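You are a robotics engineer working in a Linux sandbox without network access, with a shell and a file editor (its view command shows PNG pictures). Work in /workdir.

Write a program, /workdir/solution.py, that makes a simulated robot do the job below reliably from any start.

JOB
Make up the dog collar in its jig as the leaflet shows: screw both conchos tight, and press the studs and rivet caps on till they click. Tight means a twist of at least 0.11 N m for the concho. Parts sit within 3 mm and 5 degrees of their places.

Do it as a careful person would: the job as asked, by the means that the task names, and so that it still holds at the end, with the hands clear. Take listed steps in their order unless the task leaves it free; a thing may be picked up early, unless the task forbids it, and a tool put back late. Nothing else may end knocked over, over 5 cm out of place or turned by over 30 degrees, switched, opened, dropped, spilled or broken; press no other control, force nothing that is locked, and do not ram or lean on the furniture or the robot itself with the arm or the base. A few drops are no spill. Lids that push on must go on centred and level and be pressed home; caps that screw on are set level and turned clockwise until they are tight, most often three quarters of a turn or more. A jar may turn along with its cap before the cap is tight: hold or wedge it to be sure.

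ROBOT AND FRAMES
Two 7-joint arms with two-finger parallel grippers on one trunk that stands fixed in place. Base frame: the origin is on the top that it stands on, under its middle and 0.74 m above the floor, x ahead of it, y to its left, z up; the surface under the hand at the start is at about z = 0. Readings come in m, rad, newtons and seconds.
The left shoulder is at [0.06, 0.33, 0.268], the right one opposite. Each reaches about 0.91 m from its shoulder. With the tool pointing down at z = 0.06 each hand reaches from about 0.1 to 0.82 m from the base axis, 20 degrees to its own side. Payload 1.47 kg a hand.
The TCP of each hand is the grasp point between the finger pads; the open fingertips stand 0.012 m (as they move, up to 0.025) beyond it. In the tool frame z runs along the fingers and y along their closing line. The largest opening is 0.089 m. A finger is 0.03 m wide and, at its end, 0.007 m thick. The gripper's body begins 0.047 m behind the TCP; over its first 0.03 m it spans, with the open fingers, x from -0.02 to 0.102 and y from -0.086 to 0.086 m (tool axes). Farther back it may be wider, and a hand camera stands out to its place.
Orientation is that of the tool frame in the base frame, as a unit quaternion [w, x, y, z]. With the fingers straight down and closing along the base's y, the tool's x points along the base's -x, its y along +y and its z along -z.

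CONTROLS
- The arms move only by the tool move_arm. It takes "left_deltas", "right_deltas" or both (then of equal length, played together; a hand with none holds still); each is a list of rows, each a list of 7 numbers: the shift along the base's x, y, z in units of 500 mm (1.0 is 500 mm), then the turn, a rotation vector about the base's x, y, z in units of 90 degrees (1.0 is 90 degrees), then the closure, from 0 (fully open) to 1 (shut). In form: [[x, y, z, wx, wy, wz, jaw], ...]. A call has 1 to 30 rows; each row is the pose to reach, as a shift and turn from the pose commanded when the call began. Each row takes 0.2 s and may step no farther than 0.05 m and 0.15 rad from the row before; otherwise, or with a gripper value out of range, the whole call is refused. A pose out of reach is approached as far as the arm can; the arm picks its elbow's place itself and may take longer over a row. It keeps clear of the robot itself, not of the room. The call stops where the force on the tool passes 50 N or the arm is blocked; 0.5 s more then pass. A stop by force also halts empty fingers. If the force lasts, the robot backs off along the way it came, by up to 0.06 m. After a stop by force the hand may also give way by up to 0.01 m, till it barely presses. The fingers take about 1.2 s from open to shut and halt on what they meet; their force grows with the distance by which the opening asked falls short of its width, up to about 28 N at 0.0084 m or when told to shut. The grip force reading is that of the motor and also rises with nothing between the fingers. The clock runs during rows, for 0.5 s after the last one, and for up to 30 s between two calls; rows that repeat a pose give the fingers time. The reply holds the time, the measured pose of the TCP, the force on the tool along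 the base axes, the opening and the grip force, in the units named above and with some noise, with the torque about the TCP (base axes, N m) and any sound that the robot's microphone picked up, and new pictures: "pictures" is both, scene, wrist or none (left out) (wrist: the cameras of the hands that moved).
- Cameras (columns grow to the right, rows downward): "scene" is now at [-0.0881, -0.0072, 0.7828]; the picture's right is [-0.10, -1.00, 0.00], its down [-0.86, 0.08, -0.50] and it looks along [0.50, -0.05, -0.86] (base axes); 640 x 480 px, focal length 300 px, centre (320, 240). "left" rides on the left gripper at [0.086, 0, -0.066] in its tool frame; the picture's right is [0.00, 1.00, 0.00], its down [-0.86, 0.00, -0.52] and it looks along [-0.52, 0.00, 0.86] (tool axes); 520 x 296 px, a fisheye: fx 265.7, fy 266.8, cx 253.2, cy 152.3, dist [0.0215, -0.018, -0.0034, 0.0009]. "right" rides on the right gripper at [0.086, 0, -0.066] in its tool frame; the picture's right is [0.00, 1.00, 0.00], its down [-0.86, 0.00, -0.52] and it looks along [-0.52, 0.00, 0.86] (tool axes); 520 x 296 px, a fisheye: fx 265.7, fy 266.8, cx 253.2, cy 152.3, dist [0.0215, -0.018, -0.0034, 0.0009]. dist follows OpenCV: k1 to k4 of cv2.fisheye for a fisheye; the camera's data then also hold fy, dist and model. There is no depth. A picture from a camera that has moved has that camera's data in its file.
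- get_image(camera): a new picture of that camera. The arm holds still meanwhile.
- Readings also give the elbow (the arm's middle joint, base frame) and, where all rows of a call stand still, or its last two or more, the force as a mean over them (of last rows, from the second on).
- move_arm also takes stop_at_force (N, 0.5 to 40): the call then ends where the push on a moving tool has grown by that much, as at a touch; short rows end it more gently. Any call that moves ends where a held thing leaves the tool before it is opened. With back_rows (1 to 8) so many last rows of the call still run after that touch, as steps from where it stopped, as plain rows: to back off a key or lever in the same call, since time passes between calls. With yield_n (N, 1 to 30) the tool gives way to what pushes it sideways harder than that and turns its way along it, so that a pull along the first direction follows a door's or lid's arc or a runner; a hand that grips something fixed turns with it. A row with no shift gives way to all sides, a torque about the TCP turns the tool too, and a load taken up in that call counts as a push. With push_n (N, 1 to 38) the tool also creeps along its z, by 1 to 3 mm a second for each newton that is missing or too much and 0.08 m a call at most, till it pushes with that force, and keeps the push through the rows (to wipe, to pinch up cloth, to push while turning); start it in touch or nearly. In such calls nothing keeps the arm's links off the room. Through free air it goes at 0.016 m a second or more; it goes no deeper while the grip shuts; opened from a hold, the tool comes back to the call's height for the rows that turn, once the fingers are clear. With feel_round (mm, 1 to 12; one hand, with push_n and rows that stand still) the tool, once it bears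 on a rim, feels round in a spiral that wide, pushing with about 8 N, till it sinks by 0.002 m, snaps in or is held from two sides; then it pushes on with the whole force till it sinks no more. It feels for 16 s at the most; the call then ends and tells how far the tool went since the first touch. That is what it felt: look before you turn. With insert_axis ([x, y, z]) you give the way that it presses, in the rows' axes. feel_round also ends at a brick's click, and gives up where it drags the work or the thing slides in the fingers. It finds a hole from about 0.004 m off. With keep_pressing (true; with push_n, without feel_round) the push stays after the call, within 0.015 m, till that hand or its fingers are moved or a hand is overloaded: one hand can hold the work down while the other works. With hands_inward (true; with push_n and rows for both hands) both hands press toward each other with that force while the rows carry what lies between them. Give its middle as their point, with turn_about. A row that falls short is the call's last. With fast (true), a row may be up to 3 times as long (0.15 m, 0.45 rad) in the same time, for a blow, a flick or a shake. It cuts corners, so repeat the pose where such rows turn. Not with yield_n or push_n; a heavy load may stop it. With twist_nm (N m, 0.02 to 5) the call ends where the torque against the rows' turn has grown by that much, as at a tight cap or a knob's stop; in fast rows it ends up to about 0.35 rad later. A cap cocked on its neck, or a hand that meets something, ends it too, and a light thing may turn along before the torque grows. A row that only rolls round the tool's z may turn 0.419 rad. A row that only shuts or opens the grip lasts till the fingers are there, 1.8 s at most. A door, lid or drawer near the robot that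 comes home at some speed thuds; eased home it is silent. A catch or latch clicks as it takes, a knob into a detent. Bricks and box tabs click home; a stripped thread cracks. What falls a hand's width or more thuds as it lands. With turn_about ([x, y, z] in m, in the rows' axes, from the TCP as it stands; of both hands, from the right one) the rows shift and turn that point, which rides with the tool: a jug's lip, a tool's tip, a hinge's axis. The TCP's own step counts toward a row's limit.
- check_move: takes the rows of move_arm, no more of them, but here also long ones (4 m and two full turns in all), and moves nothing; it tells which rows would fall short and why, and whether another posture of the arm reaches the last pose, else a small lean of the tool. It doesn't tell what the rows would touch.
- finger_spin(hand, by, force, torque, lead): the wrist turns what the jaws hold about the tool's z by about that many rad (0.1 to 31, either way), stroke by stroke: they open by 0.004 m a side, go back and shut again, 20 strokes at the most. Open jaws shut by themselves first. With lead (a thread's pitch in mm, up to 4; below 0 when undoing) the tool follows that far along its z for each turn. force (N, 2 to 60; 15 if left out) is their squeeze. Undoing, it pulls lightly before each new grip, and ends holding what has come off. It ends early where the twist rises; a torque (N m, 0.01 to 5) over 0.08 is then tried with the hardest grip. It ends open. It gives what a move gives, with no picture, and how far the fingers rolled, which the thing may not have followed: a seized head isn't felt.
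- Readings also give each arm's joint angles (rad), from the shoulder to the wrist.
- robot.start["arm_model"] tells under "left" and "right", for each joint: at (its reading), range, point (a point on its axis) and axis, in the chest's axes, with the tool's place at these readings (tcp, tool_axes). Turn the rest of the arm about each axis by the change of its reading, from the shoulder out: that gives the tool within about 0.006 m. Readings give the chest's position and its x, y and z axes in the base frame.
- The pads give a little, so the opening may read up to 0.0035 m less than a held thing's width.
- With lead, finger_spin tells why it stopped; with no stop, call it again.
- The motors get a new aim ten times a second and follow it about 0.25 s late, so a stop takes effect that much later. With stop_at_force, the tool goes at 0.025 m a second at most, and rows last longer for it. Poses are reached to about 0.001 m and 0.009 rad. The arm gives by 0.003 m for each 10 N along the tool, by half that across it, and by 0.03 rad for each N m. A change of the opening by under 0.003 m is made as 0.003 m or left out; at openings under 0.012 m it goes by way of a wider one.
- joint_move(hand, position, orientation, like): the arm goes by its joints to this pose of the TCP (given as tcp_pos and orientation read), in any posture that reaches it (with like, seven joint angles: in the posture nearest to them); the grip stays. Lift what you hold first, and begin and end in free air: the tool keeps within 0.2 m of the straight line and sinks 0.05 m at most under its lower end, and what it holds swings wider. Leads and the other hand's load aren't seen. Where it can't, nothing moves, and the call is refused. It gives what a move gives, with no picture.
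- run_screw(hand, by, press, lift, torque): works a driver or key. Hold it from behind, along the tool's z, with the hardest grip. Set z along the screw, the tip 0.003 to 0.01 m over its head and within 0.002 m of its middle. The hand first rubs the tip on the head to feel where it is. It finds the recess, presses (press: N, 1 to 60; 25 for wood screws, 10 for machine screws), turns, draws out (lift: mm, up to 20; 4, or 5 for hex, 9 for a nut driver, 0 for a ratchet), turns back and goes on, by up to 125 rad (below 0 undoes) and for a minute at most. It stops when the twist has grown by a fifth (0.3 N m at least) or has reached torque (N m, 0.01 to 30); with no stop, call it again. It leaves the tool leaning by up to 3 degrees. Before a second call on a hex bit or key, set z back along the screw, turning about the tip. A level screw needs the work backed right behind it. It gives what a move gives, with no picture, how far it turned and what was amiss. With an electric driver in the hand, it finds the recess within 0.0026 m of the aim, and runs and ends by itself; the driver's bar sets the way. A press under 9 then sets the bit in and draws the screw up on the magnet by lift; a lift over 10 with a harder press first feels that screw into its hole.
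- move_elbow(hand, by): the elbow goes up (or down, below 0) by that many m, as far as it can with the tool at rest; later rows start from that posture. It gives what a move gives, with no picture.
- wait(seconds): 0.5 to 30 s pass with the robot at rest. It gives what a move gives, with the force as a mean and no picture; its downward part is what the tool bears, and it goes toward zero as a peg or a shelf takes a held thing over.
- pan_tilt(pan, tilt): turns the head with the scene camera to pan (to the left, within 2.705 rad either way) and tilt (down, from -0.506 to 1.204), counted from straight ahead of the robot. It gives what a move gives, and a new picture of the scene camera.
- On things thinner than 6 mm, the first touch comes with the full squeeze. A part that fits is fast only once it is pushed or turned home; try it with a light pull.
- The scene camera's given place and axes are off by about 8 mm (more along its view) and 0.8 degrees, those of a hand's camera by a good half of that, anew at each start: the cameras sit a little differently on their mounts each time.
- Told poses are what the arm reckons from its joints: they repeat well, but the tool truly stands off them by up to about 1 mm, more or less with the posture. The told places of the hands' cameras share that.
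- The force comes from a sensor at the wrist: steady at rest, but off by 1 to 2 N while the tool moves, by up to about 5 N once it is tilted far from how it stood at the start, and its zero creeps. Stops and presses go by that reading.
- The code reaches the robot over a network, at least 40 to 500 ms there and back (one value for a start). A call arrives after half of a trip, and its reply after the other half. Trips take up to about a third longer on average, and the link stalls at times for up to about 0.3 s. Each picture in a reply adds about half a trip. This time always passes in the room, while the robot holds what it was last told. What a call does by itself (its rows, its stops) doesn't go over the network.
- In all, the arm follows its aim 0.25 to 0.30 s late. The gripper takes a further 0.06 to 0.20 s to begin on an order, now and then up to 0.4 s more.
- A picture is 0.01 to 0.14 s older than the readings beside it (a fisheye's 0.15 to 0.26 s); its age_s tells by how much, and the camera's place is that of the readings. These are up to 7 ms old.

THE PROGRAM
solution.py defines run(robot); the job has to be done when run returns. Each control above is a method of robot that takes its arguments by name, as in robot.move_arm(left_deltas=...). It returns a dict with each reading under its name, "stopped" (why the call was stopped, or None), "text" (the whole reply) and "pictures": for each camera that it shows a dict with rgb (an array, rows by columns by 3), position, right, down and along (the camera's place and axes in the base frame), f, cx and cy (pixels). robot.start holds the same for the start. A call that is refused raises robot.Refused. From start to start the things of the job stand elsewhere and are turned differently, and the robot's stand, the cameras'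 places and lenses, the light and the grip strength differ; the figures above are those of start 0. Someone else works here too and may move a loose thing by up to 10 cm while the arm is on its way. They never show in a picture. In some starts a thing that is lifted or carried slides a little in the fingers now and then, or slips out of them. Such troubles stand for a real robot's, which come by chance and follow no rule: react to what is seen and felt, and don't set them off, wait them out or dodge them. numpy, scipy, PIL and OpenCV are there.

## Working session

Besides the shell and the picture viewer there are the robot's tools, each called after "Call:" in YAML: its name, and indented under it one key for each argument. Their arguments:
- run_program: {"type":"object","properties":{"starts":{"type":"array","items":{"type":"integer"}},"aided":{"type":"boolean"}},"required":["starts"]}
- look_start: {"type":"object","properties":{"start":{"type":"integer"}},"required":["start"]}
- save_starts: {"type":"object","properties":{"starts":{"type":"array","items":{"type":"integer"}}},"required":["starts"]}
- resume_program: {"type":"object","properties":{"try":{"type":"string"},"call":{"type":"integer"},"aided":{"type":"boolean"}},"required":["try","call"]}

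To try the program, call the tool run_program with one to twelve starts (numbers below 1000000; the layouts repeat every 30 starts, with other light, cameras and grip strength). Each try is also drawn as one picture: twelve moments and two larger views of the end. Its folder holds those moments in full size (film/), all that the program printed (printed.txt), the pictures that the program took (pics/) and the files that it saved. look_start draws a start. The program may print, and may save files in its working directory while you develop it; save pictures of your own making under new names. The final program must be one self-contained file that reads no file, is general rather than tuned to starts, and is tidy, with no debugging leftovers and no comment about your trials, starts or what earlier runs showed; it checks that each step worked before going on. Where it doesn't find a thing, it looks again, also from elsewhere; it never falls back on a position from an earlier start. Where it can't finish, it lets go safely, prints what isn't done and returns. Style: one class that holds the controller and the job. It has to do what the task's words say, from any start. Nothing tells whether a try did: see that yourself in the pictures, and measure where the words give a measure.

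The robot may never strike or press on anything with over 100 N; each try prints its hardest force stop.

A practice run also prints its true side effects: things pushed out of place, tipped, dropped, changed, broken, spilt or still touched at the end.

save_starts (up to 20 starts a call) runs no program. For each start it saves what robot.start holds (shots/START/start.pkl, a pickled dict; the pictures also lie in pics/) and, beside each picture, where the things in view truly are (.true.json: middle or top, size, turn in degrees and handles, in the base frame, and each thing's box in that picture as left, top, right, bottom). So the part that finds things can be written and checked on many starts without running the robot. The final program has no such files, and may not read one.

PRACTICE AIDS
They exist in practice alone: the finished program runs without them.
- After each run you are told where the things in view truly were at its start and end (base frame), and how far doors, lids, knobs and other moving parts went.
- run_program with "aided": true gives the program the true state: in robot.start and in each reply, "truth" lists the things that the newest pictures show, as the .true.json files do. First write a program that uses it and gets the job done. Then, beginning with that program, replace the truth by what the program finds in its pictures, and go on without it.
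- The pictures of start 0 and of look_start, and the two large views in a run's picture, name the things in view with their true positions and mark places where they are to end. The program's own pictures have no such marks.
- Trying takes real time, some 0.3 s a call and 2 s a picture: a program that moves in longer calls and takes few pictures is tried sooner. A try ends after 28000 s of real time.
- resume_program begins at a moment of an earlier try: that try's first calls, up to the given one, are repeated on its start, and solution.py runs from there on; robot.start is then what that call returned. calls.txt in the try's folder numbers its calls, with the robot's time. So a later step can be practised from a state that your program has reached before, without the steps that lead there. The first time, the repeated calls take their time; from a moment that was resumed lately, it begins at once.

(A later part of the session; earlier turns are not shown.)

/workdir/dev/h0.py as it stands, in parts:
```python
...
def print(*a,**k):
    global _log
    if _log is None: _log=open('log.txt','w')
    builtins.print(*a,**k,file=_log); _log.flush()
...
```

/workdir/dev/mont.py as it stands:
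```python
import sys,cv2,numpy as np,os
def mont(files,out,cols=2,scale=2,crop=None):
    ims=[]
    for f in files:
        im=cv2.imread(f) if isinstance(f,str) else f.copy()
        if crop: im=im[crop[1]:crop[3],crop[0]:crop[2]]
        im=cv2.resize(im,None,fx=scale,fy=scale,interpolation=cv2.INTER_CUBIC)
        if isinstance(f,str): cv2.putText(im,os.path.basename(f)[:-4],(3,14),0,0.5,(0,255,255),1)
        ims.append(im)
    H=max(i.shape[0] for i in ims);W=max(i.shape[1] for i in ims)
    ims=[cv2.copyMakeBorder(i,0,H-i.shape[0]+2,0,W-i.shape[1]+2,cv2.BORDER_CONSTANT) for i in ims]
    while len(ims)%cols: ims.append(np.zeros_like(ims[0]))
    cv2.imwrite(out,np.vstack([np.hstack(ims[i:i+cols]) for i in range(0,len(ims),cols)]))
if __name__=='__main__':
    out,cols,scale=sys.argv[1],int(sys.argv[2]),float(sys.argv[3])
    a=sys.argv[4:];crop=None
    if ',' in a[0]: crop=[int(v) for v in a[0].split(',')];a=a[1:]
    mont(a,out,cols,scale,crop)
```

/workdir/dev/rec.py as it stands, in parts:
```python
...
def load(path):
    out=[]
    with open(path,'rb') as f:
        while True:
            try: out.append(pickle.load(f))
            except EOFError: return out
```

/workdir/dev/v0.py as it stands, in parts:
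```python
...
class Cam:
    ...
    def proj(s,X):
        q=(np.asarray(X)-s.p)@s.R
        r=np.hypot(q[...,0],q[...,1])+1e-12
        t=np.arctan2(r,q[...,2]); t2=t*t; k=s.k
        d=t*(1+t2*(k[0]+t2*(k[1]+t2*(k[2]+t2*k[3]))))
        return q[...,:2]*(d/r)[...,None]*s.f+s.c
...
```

```bash
cd /workdir; df -h . | tail -1; cat > dev/motion.py <<'E'
import cv2
import numpy as np
from scipy.optimize import least_squares
from scipy.spatial.transform import Rotation

HANDS = ('left', 'right')
UP = np.array([0.0, 0.0, 1.0])
FULL_OPENING = 89.0
PARKED = (-0.88, -0.82, 0.0, 2.64, 0.0, 1.32)


class Setback(Exception):
    """A step did not work out; the caller looks again and retries."""


def rotation(vector):
    return Rotation.from_rotvec(vector).as_matrix()


def direction(yaw):
    return np.array([np.cos(yaw), np.sin(yaw), 0.0])


def wrap(angle):
    return (angle + np.pi) % (2 * np.pi) - np.pi


def at_height(point, z):
    return np.array([point[0], point[1], z], float)


def tool_axes(heading, lean=0.0):
    """Fingers down with the camera side toward heading; a lean raises that side."""
    return rotation(heading * UP) @ np.diag([1.0, -1.0, -1.0]) @ rotation([0.0, lean, 0.0])


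def fingertip(opening):
    """How far the fingertips stand beyond the TCP."""
    return np.sqrt(55.0 ** 2 - (opening / 2 - 8.5) ** 2) - 29.6


def lattice(*ranges):
    return np.stack(np.meshgrid(*ranges, indexing='ij'), -1).reshape(-1, len(ranges)).astype(float)


def hand_shape(opening):
    """Balls (x, y, z, radius) in the tool frame that cover the hand."""
    end, half = fingertip(opening), opening / 2
    across = np.linspace(-15, 15, 7)
    side = np.vstack([
        lattice(across, [half, half + 3.7, half + 7.5], [end], [0]),
        lattice(across, [half, half + 12], [end - 14], [0]),
        lattice([-10, 0, 10], [half + 6, half + 20], [end - 42], [9]),
        lattice([-10, 10], [20, 40, half + 32], [-52, -72], [14]),
        lattice([35, 55, 75, 92], [0, 18], [-57, -77], [16])])
    wrist = lattice([0], [0], [-110, -140, -170, -200, -230], [52])
    return np.vstack([side, side * [1, -1, 1, 1], wrist])


def clearance(points, radii, obstacles):
    """Least gap between balls (..., n, 3) and obstacles.

    An obstacle is an upright prism (x, y, yaw, half length, half width, corner radius, top).
    Heights are known better than places, so a gap under a bare point counts sixfold.
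    """
    gaps = np.full(points.shape[:-1], np.inf)
    scale = np.where(radii > 0, 1.0, 6.0)
    for x, y, yaw, length, width, radius, top in obstacles:
        dx, dy = points[..., 0] - x, points[..., 1] - y
        along = np.abs(dx * np.cos(yaw) + dy * np.sin(yaw)) - length
        across = np.abs(dy * np.cos(yaw) - dx * np.sin(yaw)) - width
        beside = np.maximum(np.hypot(np.maximum(along, 0), np.maximum(across, 0)) - radius, 0)
        gaps = np.minimum(gaps, np.hypot(beside, np.maximum(points[..., 2] - top, 0) * scale))
    return (gaps - radii).min(-1)


class Motion:
    def __init__(self, robot):
        self.robot = robot
        self.state = robot.start
        self.model = robot.start['arm_model']
        self.chest = np.array(robot.start['chest position']) * 1000
        self.aim = {hand: self.pose(hand) for hand in HANDS}
        self.opening = dict.fromkeys(HANDS, FULL_OPENING)
        self.busy = None

    # Readings

    def pose(self, hand):
        w, x, y, z = self.state[hand + '_orientation']
        return np.array(self.state[hand + '_tcp_pos']) * 1000, Rotation.from_quat([x, y, z, w]).as_matrix()

    def joints(self, hand):
        return np.array(self.state[hand + '_joint angles'])

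    def width(self, hand):
        return self.state[hand + '_width'] * 1000

    def force(self, hand):
        return np.array(self.state[hand + '_wrist_force'])

    # Kinematics

    def shoulder(self, hand):
        return self.chest + np.array(self.model[hand]['point'][0]) * 1000

    def kinematics(self, hand, postures):
        """TCP, tool axes, and each joint's point and axis for a stack of postures."""
        model = self.model[hand]
        turn = np.tile(np.eye(3), (len(postures), 1, 1))
        shift = np.tile(self.chest, (len(postures), 1))
        points, axes = [], []
        for point, axis, angle in zip(np.array(model['point']) * 1000, np.array(model['axis']),
                                      (postures - model['at']).T):
            points.append(turn @ point + shift)
            axes.append(turn @ axis)
            turn = turn @ rotation(np.outer(angle, axis))
            shift = points[-1] - turn @ point
        tcp = turn @ (np.array(model['tcp']) * 1000) + shift
        return tcp, turn @ np.array(model['tool_axes']).T, np.stack(points, 1), np.stack(axes, 1)

    def solve(self, hand, positions, axes, seeds):
        """Postures for a stack of poses, the elbow as upright as the joint limits allow; NaN if none."""
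        low, high = (np.array(self.model[hand]['range']) + [0.1, -0.1]).T
        postures = np.array(seeds, float)
        for step in range(40):
            tcp, frame, points, hinges = self.kinematics(hand, postures)
            error = np.c_[(positions - tcp) / 300, Rotation.from_matrix(axes @ frame.transpose(0, 2, 1)).as_rotvec()]
            jacobian = np.concatenate([np.cross(hinges, tcp[:, None] - points) / 300, hinges], 2)
            beyond = np.clip(postures, low, high) - postures
            pull, stiffness = beyond.copy(), (beyond != 0) + 1e-4
            if step < 34:
                pull[:, 2] -= 2e-3 * postures[:, 2]
                stiffness[:, 2] += 2e-3
            change = np.linalg.solve(jacobian @ jacobian.transpose(0, 2, 1) + stiffness[:, None] * np.eye(7),
                                     jacobian @ error[..., None] + pull[..., None])[..., 0]
            postures += change * np.minimum(1, 0.4 / (np.abs(change).max(1, keepdims=True) + 1e-9))
        postures[(np.abs(error).max(1) > 5e-3) | (np.abs(beyond).max(1) > 0.03)] = np.nan
        return postures

    def postures(self, hand, positions, axes):
        """The handiest posture for each pose and how awkward it is (infinite where there is none)."""
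        positions, axes = np.asarray(positions, float), np.asarray(axes, float)
        reach = positions - 240 * axes[:, :, 2] - self.shoulder(hand)
        bearing = np.arctan2(reach[:, 1], reach[:, 0]) * self.model[hand]['axis'][0][2]
        best, cost = np.full((len(positions), 7), np.nan), np.full(len(positions), np.inf)
        for swing, wrist in ((0, 0), (0, 1.3), (0, -1.3), (0.8, 0), (-0.8, 0)):
            todo = np.flatnonzero(cost > 0.6)
            if not len(todo):
                break
            seeds = np.tile([0.0, 0.1, swing, 2.3, wrist, 0.7 + abs(wrist) / 2, 0.0], (len(todo), 1))
            seeds[:, 0] = bearing[todo] - swing
            _, frame, _, hinges = self.kinematics(hand, seeds)
            seeds[:, 6] = np.arctan2(np.sum(np.cross(frame[:, :, 1], axes[todo, :, 1]) * hinges[:, 6], 1),
                                     np.sum(frame[:, :, 1] * axes[todo, :, 1], 1))
            found = self.solve(hand, positions[todo], axes[todo], seeds)
            awkward = np.nan_to_num(self.awkwardness(found), nan=np.inf)
            better = awkward < cost[todo]
            best[todo[better]], cost[todo[better]] = found[better], awkward[better]
        return best, cost

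    @staticmethod
    def awkwardness(postures):
        return (2 * np.abs(postures[:, 2]) + 0.3 * np.abs(postures[:, 4])
                + 4 * np.maximum(np.abs(postures[:, 6]) - 2.7, 0) + 2 * np.maximum(1.2 - postures[:, 3], 0))

    def gap(self, positions, axes, opening, obstacles):
        """Clearance of the hand at each of a stack of poses."""
        shape = hand_shape(opening)
        points = np.asarray(positions)[:, None] + shape[:, :3] @ np.asarray(axes).transpose(0, 2, 1)
        return clearance(points, shape[:, 3], obstacles)

    def arm_gap(self, hand, postures, obstacles):
        """Clearance of hand and forearm in each of a stack of postures."""
        tcp, frame, points, _ = self.kinematics(hand, postures)
        forearm = points[:, [5]] + np.array([0, 0.25, 0.5])[:, None] * (points[:, [3]] - points[:, [5]])
        return np.minimum(self.gap(tcp, frame, max(self.width(hand), 14.0), obstacles),
                          clearance(forearm, np.full(3, 60.0), obstacles))

    # Moves

    def move(self, hand, position=None, axes=None, opening=None, speed=150.0, hold=0, **options):
        """Go straight to a pose; tells whether the move ran to its end."""
        start, start_axes = self.aim[hand]
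        position = start if position is None else np.asarray(position, float)
        axes = start_axes if axes is None else axes
        if opening is not None:
            self.opening[hand] = float(np.clip(opening, 0, FULL_OPENING))
        shift = position - start
        turn = Rotation.from_matrix(axes @ start_axes.T).as_rotvec()
        count = int(np.clip(np.ceil(max(np.linalg.norm(shift) / (0.2 * speed), np.linalg.norm(turn) / 0.12)), 1, 26))
        rows = [[*(shift * share / 500), *(turn * share / (np.pi / 2)), 1 - self.opening[hand] / FULL_OPENING]
                for share in np.minimum(np.arange(1, count + hold + 1) / count, 1)]
        self.state = self.robot.move_arm(**{hand + '_deltas': np.array(rows).tolist()}, **options)
        done = not self.state['stopped'] and 'out of reach' not in self.state['text']
        self.aim[hand] = (position, axes) if done and 'push_n' not in options else self.pose(hand)
        return done

    def swing(self, hand, position, axes, posture):
        x, y, z, w = Rotation.from_matrix(axes).as_quat().tolist()
        try:
            self.state = self.robot.joint_move(hand=hand, position=(position / 1000).tolist(),
                                               orientation=[w, x, y, z], like=posture.tolist())
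        except self.robot.Refused as refusal:
            raise Setback(f'the {hand} arm cannot get there: {refusal}')
        self.aim[hand] = self.pose(hand) if self.state['stopped'] else (position, axes)
        if self.state['stopped']:
            raise Setback(f'the {hand} arm was stopped on its way')

    def travel(self, hand, position, axes, posture=None):
        """Go to a pose in free air by a joint-space route that keeps clear of everything."""
        position = np.asarray(position, float)
        if self.busy not in (None, hand):
            self.park(self.busy)
        self.busy = hand
        if posture is None:
            posture = self.postures(hand, [position], [axes])[0][0]
        if np.isnan(posture).any():
            raise Setback(f'out of the {hand} arm\'s reach')
        now, obstacles = self.joints(hand), self.obstacles()
        seeds = np.array([now, posture, (now + posture) / 2])
        places, frames, _, _ = self.kinematics(hand, seeds)
        outward = (places - self.shoulder(hand)) * [1, 1, 0]
        places += outward * np.maximum(300 / np.linalg.norm(outward, axis=1, keepdims=True) - 1, 0)
        places[:, 0], places[:, 2] = np.minimum(places[:, 0], 350), np.maximum(places[:, 2], 190)
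        first, last, middle = zip(places, frames, self.solve(hand, places, frames, seeds))
        margin = min(12.0, self.arm_gap(hand, seeds[:2], obstacles).min() - 2)
        for vias in ([], [last], [first], [middle], [first, last], [first, middle, last]):
            route = vias + [(position, axes, posture)]
            corners = np.array([now] + [stop[2] for stop in route])
            if np.isnan(corners).any():
                continue
            path = np.vstack([np.linspace(a, b, 6 + int(12 * np.abs(b - a).max()))
                              for a, b in zip(corners, corners[1:])])
            if self.arm_gap(hand, path, obstacles).min() >= margin:
                for stop in route:
                    self.swing(hand, *stop)
                return
        raise Setback(f'no clear route for the {hand} arm')

    def park(self, hand):
        posture = np.array([*PARKED, np.clip(self.joints(hand)[6], -2.4, 2.4)])
        position, axes, _, _ = self.kinematics(hand, posture[None])
        self.busy = hand
        self.travel(hand, position[0], axes[0], posture)
        self.busy = None

    def clear_view(self):
        """Draw both hands back and park them at the sides."""
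        for hand in HANDS:
            position, _ = self.pose(hand)
            self.move(hand, [min(position[0], 330), position[1], max(position[2], 330)], speed=200)
        for hand in HANDS:
            self.park(hand)
E
cat > dev/t2.py <<'E'
import sys,pickle,time; sys.path.insert(0,'/workdir/dev')
from motion import *
np.set_printoptions(precision=2,suppress=True,linewidth=200)
class R: start=pickle.load(open('/workdir/shots/0/start.pkl','rb'))
m=Motion(R)
for h in HANDS:
    print(h,m.shoulder(h),m.model[h]['axis'][0], m.kinematics(h,m.joints(h)[None])[0],m.pose(h)[0], m.kinematics(h,np.array([[*PARKED,0]]))[0])
H=np.radians(np.arange(0,360,30))
for P in [(210,-330,40),(230,-330,40),(210,-259,45),(280,-330,40),(400,0,30),(500,250,26),(210,223,45)]:
    t=time.time(); q,c=m.postures('right',[P]*len(H),[tool_axes(a) for a in H]); print(P,c,'%.2f'%(time.time()-t)); print('    ',q[1],q[6])
for hand in HANDS:
  for b in (60,70):
    A=[tool_axes(a,np.radians(b)) for a in H]
    q,c=m.postures(hand,[np.array([290,-60,13])-a@[-15,0,25] for a in A],A); print(hand,b,c)
    print('   gap',m.gap([np.array([290,-60,13])-a@[-15,0,25] for a in A],A,14,[(0,0,0,1000,1000,0,12)])[:1])
E
python dev/t2.py
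```

```text
/dev/vda        252G  1.8G   80G   3% /
left [ 60.1 330.  268. ] [0.0, 0.0, -1.0] [[481.32 115.26 279.69]] [481.4 115.9 279.9] [[218.7  521.74 250.22]]
right [  60.1 -330.   268. ] [0.0, 0.0, 1.0] [[ 397.74 -236.63  302.09]] [ 398.  -237.   302.2] [[ 218.73 -522.    250.22]]
(210, -330, 40) [inf inf inf inf inf inf inf inf inf inf inf inf] 0.06
     [nan nan nan nan nan nan nan] [nan nan nan nan nan nan nan]
(230, -330, 40) [inf inf inf inf inf inf inf inf inf inf inf inf] 0.06
     [nan nan nan nan nan nan nan] [nan nan nan nan nan nan nan]
(210, -259, 45) [inf inf inf inf inf inf inf inf inf inf inf inf] 0.06
     [nan nan nan nan nan nan nan] [nan nan nan nan nan nan nan]
(280, -330, 40) [2.28 2.28 2.28 2.28 2.28 2.28 2.28 2.28 2.28 2.28 2.28 2.28] 0.06
     [-0.7  -0.66  1.    3.06  0.92  0.71 -1.11] [-0.7  -0.66  1.    3.06  0.92  0.7   2.55]
(400, 0, 30) [0.   0.   0.   0.   0.   0.   0.   0.78 0.66 0.   0.   0.  ] 0.05
     [ 0.77  0.35 -0.    2.23 -0.    0.56  0.25] [ 0.77  0.35  0.    2.23 -0.    0.56 -2.37]
(500, 250, 26) [ inf 1.25  inf  inf  inf  inf  inf  inf  inf  inf  inf  inf] 0.06
     [ 0.92  1.29 -0.    0.58  0.    1.27  0.4 ] [nan nan nan nan nan nan nan]
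(210, 223, 45) [0.   0.   0.   0.   0.   0.   0.   0.   0.73 0.71 0.   0.  ] 0.05
     [ 1.31  0.58 -0.    1.8  -0.    0.77  0.78] [ 1.31  0.58 -0.    1.8  -0.    0.77 -1.84]
left 60 [0.52 0.28 0.18 0.98 3.32 1.04 0.18 0.28 0.5  1.44 0.01 1.48]
   gap [4.86]
left 70 [0.97 0.3  0.2   inf  inf  inf 0.19 0.29 0.94 2.44 1.81 2.48]
   gap [5.22]
right 60 [1.29 4.25 0.91 1.54 0.84 0.55 0.71 1.27 1.49 0.85 0.56 0.7 ]
   gap [4.86]
right 70 [3.41 3.62 1.11 3.73 1.21 0.73 0.75 1.23 1.43 0.85 0.68 1.01]
   gap [5.22]
```

```bash
cd /workdir; python - <<'E'
s=open('dev/motion.py').read()
s=s.replace("""        low, high = (np.array(self.model[hand]['range']) + [0.1, -0.1]).T
""","""        low, high = (np.array(self.model[hand]['range']) + np.outer(JOINT_MARGINS, [1, -1])).T
""")
s=s.replace("PARKED = (","JOINT_MARGINS = (0.1, 0.1, 0.1, 0.02, 0.1, 0.1, 0.1)\nPARKED = (")
s=s.replace("(np.abs(beyond).max(1) > 0.03)","(np.abs(beyond).max(1) > 0.01)")
s=s.replace("(0.8, 0), (-0.8, 0)):","(0.8, 0), (-0.8, 0), (1.6, 1.6), (-1.6, -1.6)):")
open('dev/motion.py','w').write(s)
E
cat > dev/t2.py <<'E'
import sys,pickle,time; sys.path.insert(0,'/workdir/dev')
from motion import *
np.set_printoptions(precision=2,suppress=True,linewidth=200)
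class R: start=pickle.load(open('/workdir/shots/0/start.pkl','rb'))
m=Motion(R)
for r in (120,140,150,160,170,180,190,200,210,220,700,720,740,760,780):
  out=[]
  for z in (28,40,100):
    q,c=m.postures('right',[(60+r,-330,z)],[tool_axes(1.5)]); out+=[q[0],round(c[0],2)]
  print(r,*out)
E
python dev/t2.py
```

```text
120 [nan nan nan nan nan nan nan] inf [nan nan nan nan nan nan nan] inf [nan nan nan nan nan nan nan] inf
140 [nan nan nan nan nan nan nan] inf [nan nan nan nan nan nan nan] inf [nan nan nan nan nan nan nan] inf
150 [nan nan nan nan nan nan nan] inf [nan nan nan nan nan nan nan] inf [ 0.85 -1.92 -1.04  3.14 -1.04  1.93 -0.65] 2.39
160 [nan nan nan nan nan nan nan] inf [nan nan nan nan nan nan nan] inf [-0.74 -1.66  0.97  3.14  0.97  1.66 -2.24] 2.22
170 [nan nan nan nan nan nan nan] inf [nan nan nan nan nan nan nan] inf [-0.6  -1.4   0.83  3.14  0.83  1.4  -2.1 ] 1.9
180 [-0.81 -1.69  1.56  3.14  1.56  1.69 -2.31] 3.6 [-0.81 -1.62  1.45  3.14  1.45  1.62 -2.3 ] 3.33 [ 0.44 -1.17 -0.62  3.14 -0.62  1.17 -1.06] 1.43
190 [-0.69 -0.87  1.17  3.14  1.17  0.87 -2.19] 2.7 [-0.67 -0.97  1.13  3.14  1.12  0.97 -2.17] 2.59 [-0.01 -0.97  0.02  3.14  0.02  0.97 -1.51] 0.04
200 [-0.53 -0.61  0.89  3.14  0.88  0.61 -2.03] 2.04 [-0.51 -0.7   0.84  3.14  0.84  0.71 -2.01] 1.94 [ 0.   -0.9   0.    3.12 -0.    0.92 -1.5 ] 0.0
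210 [nan nan nan nan nan nan nan] inf [nan nan nan nan nan nan nan] inf [ 0.   -0.82  0.    3.09 -0.    0.88 -1.5 ] 0.0
220 [ 0.   -0.39 -0.    3.12 -0.    0.41 -1.5 ] 0.0 [ 0.   -0.47 -0.    3.12 -0.    0.49 -1.5 ] 0.0 [ 0.   -0.76  0.    3.06 -0.    0.84 -1.5 ] 0.0
700 [ 0.    1.08  0.    0.96  0.    1.1  -1.5 ] 0.48 [ 0.    1.06  0.    0.96  0.    1.12 -1.5 ] 0.49 [ 0.    1.   -0.    0.9   0.    1.24 -1.5 ] 0.6
720 [ 0.    1.25 -0.    0.65  0.    1.24 -1.5 ] 1.1 [ 0.    1.23  0.    0.64  0.    1.27 -1.5 ] 1.12 [ 0.    1.25 -0.    0.45  0.    1.45 -1.5 ] 1.5
740 [nan nan nan nan nan nan nan] inf [nan nan nan nan nan nan nan] inf [nan nan nan nan nan nan nan] inf
760 [nan nan nan nan nan nan nan] inf [nan nan nan nan nan nan nan] inf [nan nan nan nan nan nan nan] inf
780 [nan nan nan nan nan nan nan] inf [nan nan nan nan nan nan nan] inf [nan nan nan nan nan nan nan] inf
```

```bash
cd /workdir; cat > dev/collect.py <<'E'
import sys,pickle,traceback; sys.path.insert(0,'/workdir/dev')
from motion import *
SMALL=('rivet cap','concho','cone stud')
class Collect(Motion):
    def __init__(s,r):
        super().__init__(r); s.things={}; s.views=[]; s.tent=None; s.f=open('log.txt','w'); s.note(r.start); s.rng=np.random.default_rng(int(abs(r.start['left_tcp_pos'][0]*1e4)))
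        s.hist=[]
    def log(s,*a): print(*a,file=s.f); s.f.flush()
    def note(s,o):
        for t in o.get('truth') or []:
            if 'leaflet' in t['name']: s.tent=t
    def obstacles(s):
        O=[(0,0,0,2000,2000,0,0),(60,330,0,0,0,60,330),(60,-330,0,0,0,60,330),(40,0,0,0,0,55,800)]
        if s.tent:
            x,y,_=np.array(s.tent['centre'])*1000; a=np.radians(s.tent['yaw'])
            O+=[(x,y,a,210,80*(1-k/12),0,265*(k+1)/12) for k in range(12)]
        if s.busy_board is not None: O.append((*s.busy_board,0,117,330,0,28)); O.append((s.busy_board[0]+81,s.busy_board[1]+278,0,14,3,0,52))
        return O
    busy_board=None
    def keep(s,tag,cam,o):
        P=dict(o['pictures'][cam]); P['rgb']=cv2.imencode('.png',P['rgb'])[1]
        s.views.append(dict(tag=tag,cam=cam,pic=P,state={k:v for k,v in o.items() if k not in('pictures','truth','text')},truth=o.get('truth'))); s.note(o)
    def shot(s,tag,h,p,A,opening=None,near=False):
        try:
            if near: s.move(h,p,A,opening,hold=1,pictures='wrist')
            else:
                s.travel(h,p,A); s.move(h,opening=opening,hold=0 if opening is None else 1,pictures='wrist')
        except Setback as e:
            s.log(tag,h,np.round(p),'setback',e); return
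        s.keep(tag,h,s.state); s.log(tag,h,np.round(p),s.state['time'],np.round(s.joints(h),2),np.round(s.pose(h)[0]-p,1),s.state['stopped'] or '')
    def run(s):
        s.start_truth=s.robot.start['truth']
        s.clear_view()
        o=s.robot.pan_tilt(pan=0.0,tilt=1.1); s.state=o; s.keep('scene','scene',o); s.scene_truth=T=o['truth']
        c=np.array([t['centre'] for t in T if t['name']=='tan face strap'][0])*1000-[83,0,0]; s.busy_board=c[:2]
        parts=[t for t in T if t['name'] in SMALL]; s.log('parts',len(parts))
        for h,sg in (('right',-1),('left',1)):
            P=np.array([c[0]+25,c[1]+sg*20,150.]); b=np.arctan2(*(P-s.shoulder(h))[1::-1])
            js=[-2.5,-0.9,0.7,2.3]
            if s.joints(h)[6]*sg<0: js=js[::-1]
            for j in js: s.shot('cal',h,P,tool_axes(b+j),FULL_OPENING)
            hd=-sg*np.pi/2
            for k,d in enumerate((30,170,310,450)): s.shot('survey',h,np.array([c[0]+70,c[1]+sg*(d-40),150.]),tool_axes(hd))
            for i,t in enumerate(parts):
                p=np.array(t['centre'])*1000
                if (p[1]-c[1])*sg<0: continue
                z=12 if p[2]>15 else 0
                H=s.rng.permutation(24)*np.pi/12; A=[tool_axes(a) for a in H]
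                def feas(off,zz,op):
                    Ps=[at_height(p,z+zz)+a@off for a in A]; q,cost=s.postures(h,Ps,A)
                    return (cost<1)&(s.gap(Ps,A,op,s.obstacles())>6),q
                ok,q=feas([0,0,0],85,50); ok&=feas([-30,45,0],85,50)[0]&feas([-30,-45,0],85,50)[0]
                ok2,_=feas([0,0,0],68,30)
                if not ok.any(): s.log('no look',t); continue
                k=np.flatnonzero(ok)[:3]; k=k[np.argmin(np.abs(q[k,6]-s.joints(h)[6]))]
                s.shot(f'part{i}a',h,at_height(p,z+85)+A[k]@[-30,45,0],A[k],50)
                s.shot(f'part{i}b',h,at_height(p,z+85)+A[k]@[-30,-45,0],A[k],near=True)
                s.shot(f'part{i}c',h,at_height(p,z+85),A[k],near=True)
                if ok2.any():
                    kk=np.flatnonzero(ok2); k=kk[np.argmin(np.abs(np.abs(q[kk,6]-q[k,6])-1.5))]
                    s.shot(f'part{i}d',h,at_height(p,z+68),A[k],38 if t['name']=='concho' else 28)
        s.park(s.busy); o=s.robot.pan_tilt(pan=0.0,tilt=1.1); s.keep('scene','scene',o)
def run(robot):
    c=Collect(robot)
    try: c.run()
    except Exception: c.log(traceback.format_exc()); print('failed')
    pickle.dump(dict(views=c.views,start_truth=c.start_truth),open('data.pkl','wb'))
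E
cat > solution.py <<'E'
import sys; sys.path.insert(0,'/workdir/dev')
from collect import run
E
```

```text
(no output)
```

Call:
run_program:
  starts: [59]
  aided: true

```text
start 59: the program ran to its end; ended at 197 s after 94 calls; force stops 0; side effects: none; picture: runs/011_start59/film.png
truly, at the start (base frame, m): tan face strap middle [0.413, -0.005, 0.024], turned -90.0 degrees; brass collar plate middle [0.338, 0.07, 0.022], turned -90.0 degrees; red rosette middle [0.338, -0.105, 0.023], turned -90.0 degrees; red rosette middle [0.338, -0.165, 0.023], turned -90.0 degrees; lead ring tab middle [0.411, 0.257, 0.036], turned -90.0 degrees; rivet cap middle [0.371, 0.236, 0.018], turned 126.0 degrees; rivet cap middle [0.481, 0.128, 0.006], turned 111.0 degrees; concho middle [0.461, -0.094, 0.012], turned -7.0 degrees; concho middle [0.375, -0.369, 0.007], turned 124.0 degrees; cone stud middle [0.331, 0.323, 0.019], turned 142.0 degrees; cone stud middle [0.352, 0.191, 0.019], turned -77.0 degrees; cone stud middle [0.504, -0.044, 0.007], turned -37.0 degrees; cone stud middle [0.336, -0.351, 0.006], turned -76.0 degrees; cone stud middle [0.423, -0.348, 0.006], turned 108.0 degrees; cone stud middle [0.391, -0.346, 0.007], turned -164.0 degrees; collar board middle [0.33, -0.005, 0.013], turned -90.0 degrees
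truly, at the end (base frame, m): tan face strap middle [0.413, -0.005, 0.024], turned -90.0 degrees; brass collar plate middle [0.338, 0.07, 0.022], turned -90.0 degrees; red rosette middle [0.338, -0.105, 0.023], turned -90.0 degrees; red rosette middle [0.338, -0.165, 0.023], turned -90.0 degrees; lead ring tab middle [0.411, 0.257, 0.036], turned -90.0 degrees; rivet cap middle [0.371, 0.236, 0.018], turned 126.0 degrees; rivet cap middle [0.481, 0.128, 0.006], turned 111.0 degrees; concho middle [0.461, -0.094, 0.012], turned -7.0 degrees; concho middle [0.375, -0.369, 0.007], turned 124.0 degrees; cone stud middle [0.331, 0.323, 0.019], turned 142.0 degrees; cone stud middle [0.352, 0.191, 0.019], turned -77.0 degrees; cone stud middle [0.504, -0.044, 0.007], turned -37.0 degrees; cone stud middle [0.336, -0.351, 0.006], turned -76.0 degrees; cone stud middle [0.423, -0.348, 0.006], turned 108.0 degrees; cone stud middle [0.391, -0.346, 0.007], turned -164.0 degrees; clamp bolt middle [0.255, -0.574, 0.03], turned -36.0 degrees
```

```bash
cd /workdir; cut -c1-170 runs/011_start59/log.txt | sed 's/\[ */[/g; s/  */ /g' | head -60
```

```text
parts 10
cal right [355. -25. 150.] 17.9 [0.66 -0.05 0.14 2.33 0. 0.86 2.5 ] [0.1 0.2 0. ] 
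cal right [355. -25. 150.] 22.0 [0.68 -0.04 0.13 2.33 0.01 0.86 0.9 ] [-0.1 0.2 -0.1] 
cal right [355. -25. 150.] 26.1 [0.69 -0.05 0.11 2.33 0. 0.85 -0.7 ] [0.1 0. -0.3] 
cal right [355. -25. 150.] 30.2 [0.7 -0.05 0.1 2.34 0. 0.85 -2.3 ] [-0.2 0. -0.4] 
survey right [400. 5. 150.] 34.0 [0.7 0.12 0.08 2.13 -0.01 0.89 -0.78] [-0.4 0.2 0.2] 
survey right [400. -135. 150.] 38.0 [0.55 -0.15 -0.03 2.44 -0.01 0.85 -1.04] [0.3 0.1 0. ] 
survey right [400. -275. 150.] 40.6 [0.18 -0.32 -0.01 2.6 -0.01 0.85 -1.4 ] [0.1 0. -0.1] 
survey right [400. -415. 150.] 44.8 [-0.25 -0.3 0. 2.58 0. 0.85 -1.82] [-0.1 -0.4 0. ] 
part2a right [509. -70. 85.] 50.4 [0.49 0.35 0.03 2.03 -0.01 0.76 -2.09] [0.2 0.1 0.6] 
part2b right [464. -148. 85.] 52.1 [0.41 0.14 0.01 2.33 0. 0.67 -2.2 ] [-0.5 -0.3 0.3] 
part2c right [461. -94. 85.] 53.6 [0.47 0.2 0.06 2.24 -0.02 0.7 -2.07] [0.4 0.6 -0.1] 
part2d right [461. -94. 68.] 58.0 [0.55 0.24 -0.02 2.25 0.01 0.65 -0.52] [0. 0.3 -0.2] 
part3a right [399. -417. 85.] 63.6 [-0.22 -0.14 -0.03 2.66 -0.01 0.62 -1.29] [-0.2 0.1 -0.2] 
part3b right [321. -372. 85.] 65.3 [-0.18 -0.46 0.02 2.94 0.01 0.66 -1.22] [-0.2 -0.2 -0.1] 
part3c right [375. -369. 85.] 66.8 [-0.16 -0.25 0.04 2.77 0.01 0.62 -1.18] [0.3 0.6 -0.3] 
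part3d right [375. -369. 68.] 71.0 [-0.1 -0.19 -0.03 2.78 -0.02 0.55 -2.73] [-0.4 0.1 -0.1] 
no look {'name': 'cone stud', 'centre': [0.504, -0.044, 0.007], 'size': [0.014, 0.014, 0.018], 'yaw': -37.0, 'tilt': 90, 'foot_top_z': [0.0, 0.014]}
part7a right [390. -354. 85.] 75.0 [-0.13 -0.2 0.06 2.72 0.02 0.62 -2.18] [-0.5 -0.3 0.4] 
part7b right [312. -399. 85.] 76.7 [-0.18 -0.48 -0.1 2.95 -0.08 0.67 -2.31] [0.1 -0. -0.3] 
part7c right [336. -351. 85.] 78.2 [-0.07 -0.41 -0. 2.9 -0. 0.65 -2.16] [-0.1 0.1 -0.1] 
part7d right [336. -351. 68.] 82.9 [-0.07 -0.34 -0.01 2.91 0. 0.57 -0.6 ] [-0.3 0. 0. ] 
part8a right [375. -372. 85.] 87.0 [-0.14 -0.25 0. 2.76 0.01 0.63 0.38] [0.3 -0.3 -0.3] 
part8b right [420. -294. 85.] 88.7 [-0.04 -0.1 0.14 2.62 0.03 0.63 0.6 ] [-0.3 0.3 0. ] 
part8c right [423. -348. 85.] 90.2 [-0.11 -0.09 0.06 2.61 0.02 0.63 0.46] [0. -0.8 -0.2] 
part8d right [423. -348. 68.] 94.9 [-0.04 -0.04 -0.01 2.62 -0. 0.57 -1.09] [0.1 0.1 -0.2] 
part9a right [436. -376. 85.] 98.5 [-0.06 -0.04 -0.07 2.56 -0. 0.63 -1.69] [0.5 0.2 -0.4] 
part9b right [346. -376. 85.] 100.2 [-0.13 -0.35 -0.03 2.86 -0.01 0.64 -1.72] [-0.4 0.4 -0.4] 
part9c right [391. -346. 85.] 101.8 [-0.08 -0.2 0.03 2.72 0.01 0.62 -1.63] [0.1 0.2 -0.4] 
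part9d right [391. -346. 68.] 106.4 [-0.13 -0.14 0.08 2.73 0.03 0.55 -0.07] [0. 0.3 0.1] 
cal left [355. 15. 150.] 116.0 [0.67 -0.02 0.15 2.31 0. 0.86 2.3 ] [-0.2 0.2 0. ] 
cal left [355. 15. 150.] 120.1 [0.67 -0.02 0.15 2.31 0. 0.86 0.7 ] [-0.2 0. -0.2] 
cal left [355. 15. 150.] 124.2 [0.67 -0.02 0.15 2.31 0. 0.86 -0.9 ] [-0.3 -0.2 -0.5] 
cal left [355. 15. 150.] 128.3 [0.67 -0.02 0.14 2.31 0.01 0.86 -2.5 ] [-0.4 -0.1 0.3] 
survey left [400. -15. 150.] 132.4 [0.68 0.14 0.11 2.11 -0.02 0.89 -0.77] [0.2 0. -0.3] 
survey left [400. 125. 150.] 136.5 [0.54 -0.13 0. 2.43 0. 0.85 -1.03] [0.4 -0.4 0.1] 
survey left [400. 265. 150.] 140.6 [0.2 -0.3 -0.01 2.59 -0. 0.86 -1.38] [0.2 -0.3 -0.5] 
survey left [400. 405. 150.] 144.8 [-0.23 -0.3 0.01 2.59 0.01 0.86 -1.79] [0. -0.6 0.3] 
part0a left [388. 287. 97.] 149.0 [0.11 -0.23 0.02 2.71 0.01 0.66 -2.76] [0.2 -0.1 -0.3] 
part0b left [412. 200. 97.] 150.8 [0.21 -0.09 0.15 2.56 0.02 0.67 -2.54] [0.3 -0.3 0. ] 
part0c left [371. 236. 97.] 152.3 [0.19 -0.26 0.1 2.73 0.04 0.67 -2.62] [0.1 0.6 -0.4] 
part0d left [371. 236. 80.] 156.7 [0.23 -0.2 0.06 2.74 0.02 0.6 -1.03] [0. -0.2 -0.2] 
part1a left [498. 179. 85.] 161.5 [0.26 0.2 0.07 2.25 -0.02 0.7 -2.53] [0.3 0.1 0. ] 
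part1b left [522. 92. 85.] 163.3 [0.41 0.35 0.07 2.02 -0.03 0.77 -2.38] [0.1 -0.1 -0.1] 
part1c left [481. 128. 85.] 164.8 [0.38 0.21 0.07 2.24 -0.02 0.7 -2.41] [0.1 0.3 -0.1] 
part1d left [481. 128. 68.] 169.4 [0.46 0.24 -0.02 2.24 0.01 0.65 -0.87] [-0.1 0.2 0.3] 
part4a left [286. 353. 97.] 173.4 [-0.08 -0.7 -0.02 3.04 -0.02 0.81 -1.65] [-0.1 -0.2 -0.3] 
part4b left [376. 353. 97.] 175.1 [-0.05 -0.28 -0.02 2.76 -0.01 0.67 -1.63] [0.1 -0.1 -0.7] 
part4c left [331. 323. 97.] 176.7 [-0. -0.47 0.03 2.9 0.02 0.71 -1.55] [0.1 0. -0.2] 
part4d left [331. 323. 80.] 181.1 [0.01 -0.41 0.01 2.92 0.01 0.63 0.02] [-0.1 0.4 -0.4] 
part5a left [298. 194. 97.] 185.0 [0.51 -0.46 0.01 2.9 0.01 0.71 -0.54] [-0.3 0. 0. ] 
part5b left [376. 239. 97.] 186.9 [0.4 -0.25 -0.13 2.72 -0.05 0.67 -0.74] [-0.3 0.6 -0.2] 
part5c left [352. 191. 97.] 188.3 [0.47 -0.26 -0.03 2.74 -0.01 0.67 -0.6 ] [0. -0.1 0.2] 
part5d left [352. 191. 80.] 193.0 [0.45 -0.21 -0. 2.75 -0. 0.6 -2.17] [-0.6 -0.1 0.1] 
```

```bash
cd /workdir; cat > dev/data.py <<'E'
import sys,pickle,glob; sys.path.insert(0,'/workdir/dev')
import numpy as np,cv2
np.set_printoptions(precision=2,suppress=True,linewidth=200)
SMALL=('rivet cap','concho','cone stud')
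def load(run):
    D=pickle.load(open(f'/workdir/runs/{run}/data.pkl','rb'))
    for v in D['views']: v['pic']['rgb']=cv2.imdecode(v['pic']['rgb'],1)
    D['parts']=[t for t in D['views'][0]['truth'] if t['name'] in SMALL]
    return D
E
python - <<'E'
import sys; sys.path.insert(0,'dev')
from data import *
from v0 import Cam
from mont import mont
D=load('011_start59'); ims=[]
for v in D['views']:
    if v['tag'].startswith('part'):
        t=D['parts'][int(v['tag'][4])]; c=Cam(v['pic']); u=c.proj(np.array(t['centre'])).astype(int)
        im=cv2.getRectSubPix(v['pic']['rgb'],(64,64),(float(u[0]),float(u[1])))[...,::-1]
        im=cv2.resize(im,None,fx=3,fy=3,interpolation=cv2.INTER_CUBIC); cv2.putText(im,f"{v['tag'][4:]} {t['tilt']}",(2,12),0,0.45,(0,255,255)); ims.append(im)
mont(ims,'view/a.png',8,1)
E
```

```text
(no output)
```

View /workdir/view/a.png

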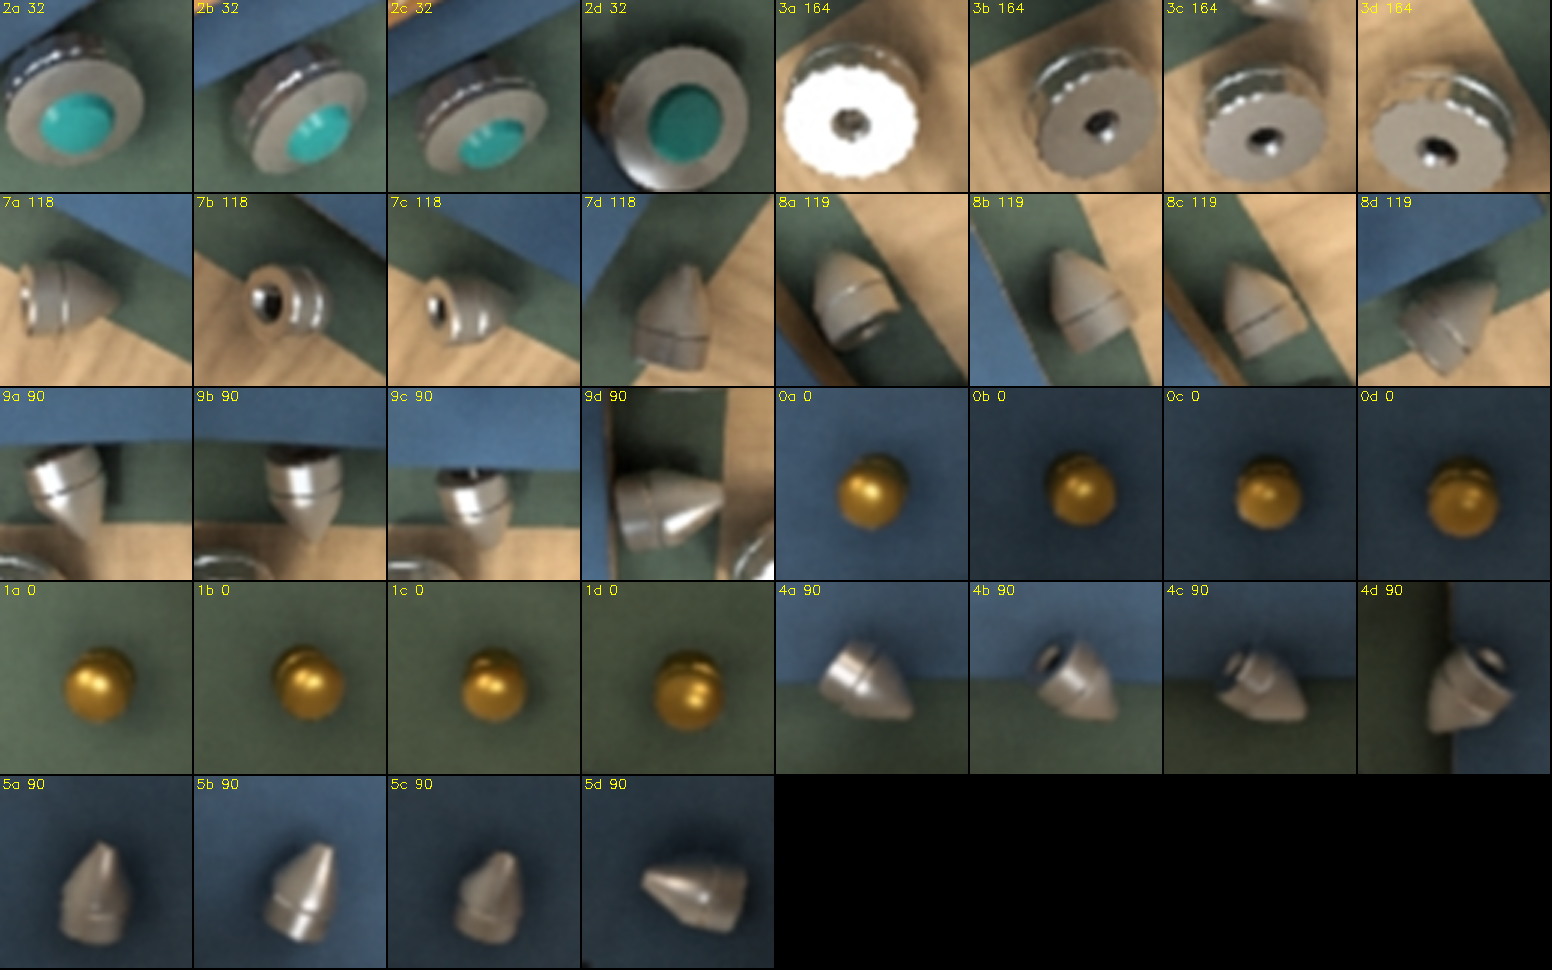

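```bash
cd /workdir; python - <<'E'
s=open('dev/collect.py').read()
s=s.replace("""                ok,q=feas([0,0,0],85,50); ok&=feas([-30,45,0],85,50)[0]&feas([-30,-45,0],85,50)[0]
""","""                for ox in (-30,0,20,40):
                    ok,q=feas([max(ox,0),0,0],85,50); ok&=feas([ox,45,0],85,50)[0]&feas([ox,-45,0],85,50)[0]
                    if ok.any(): break
""").replace("A[k]@[-30,45,0]","A[k]@[ox,45,0]").replace("A[k]@[-30,-45,0]","A[k]@[ox,-45,0]").replace("s.shot(f'part{i}c',h,at_height(p,z+85),A[k],near=True)","s.shot(f'part{i}c',h,at_height(p,z+85)+A[k]@[max(ox,0),0,0],A[k],near=True)")
open('dev/collect.py','w').write(s)
E
```

```text
(no output)
```

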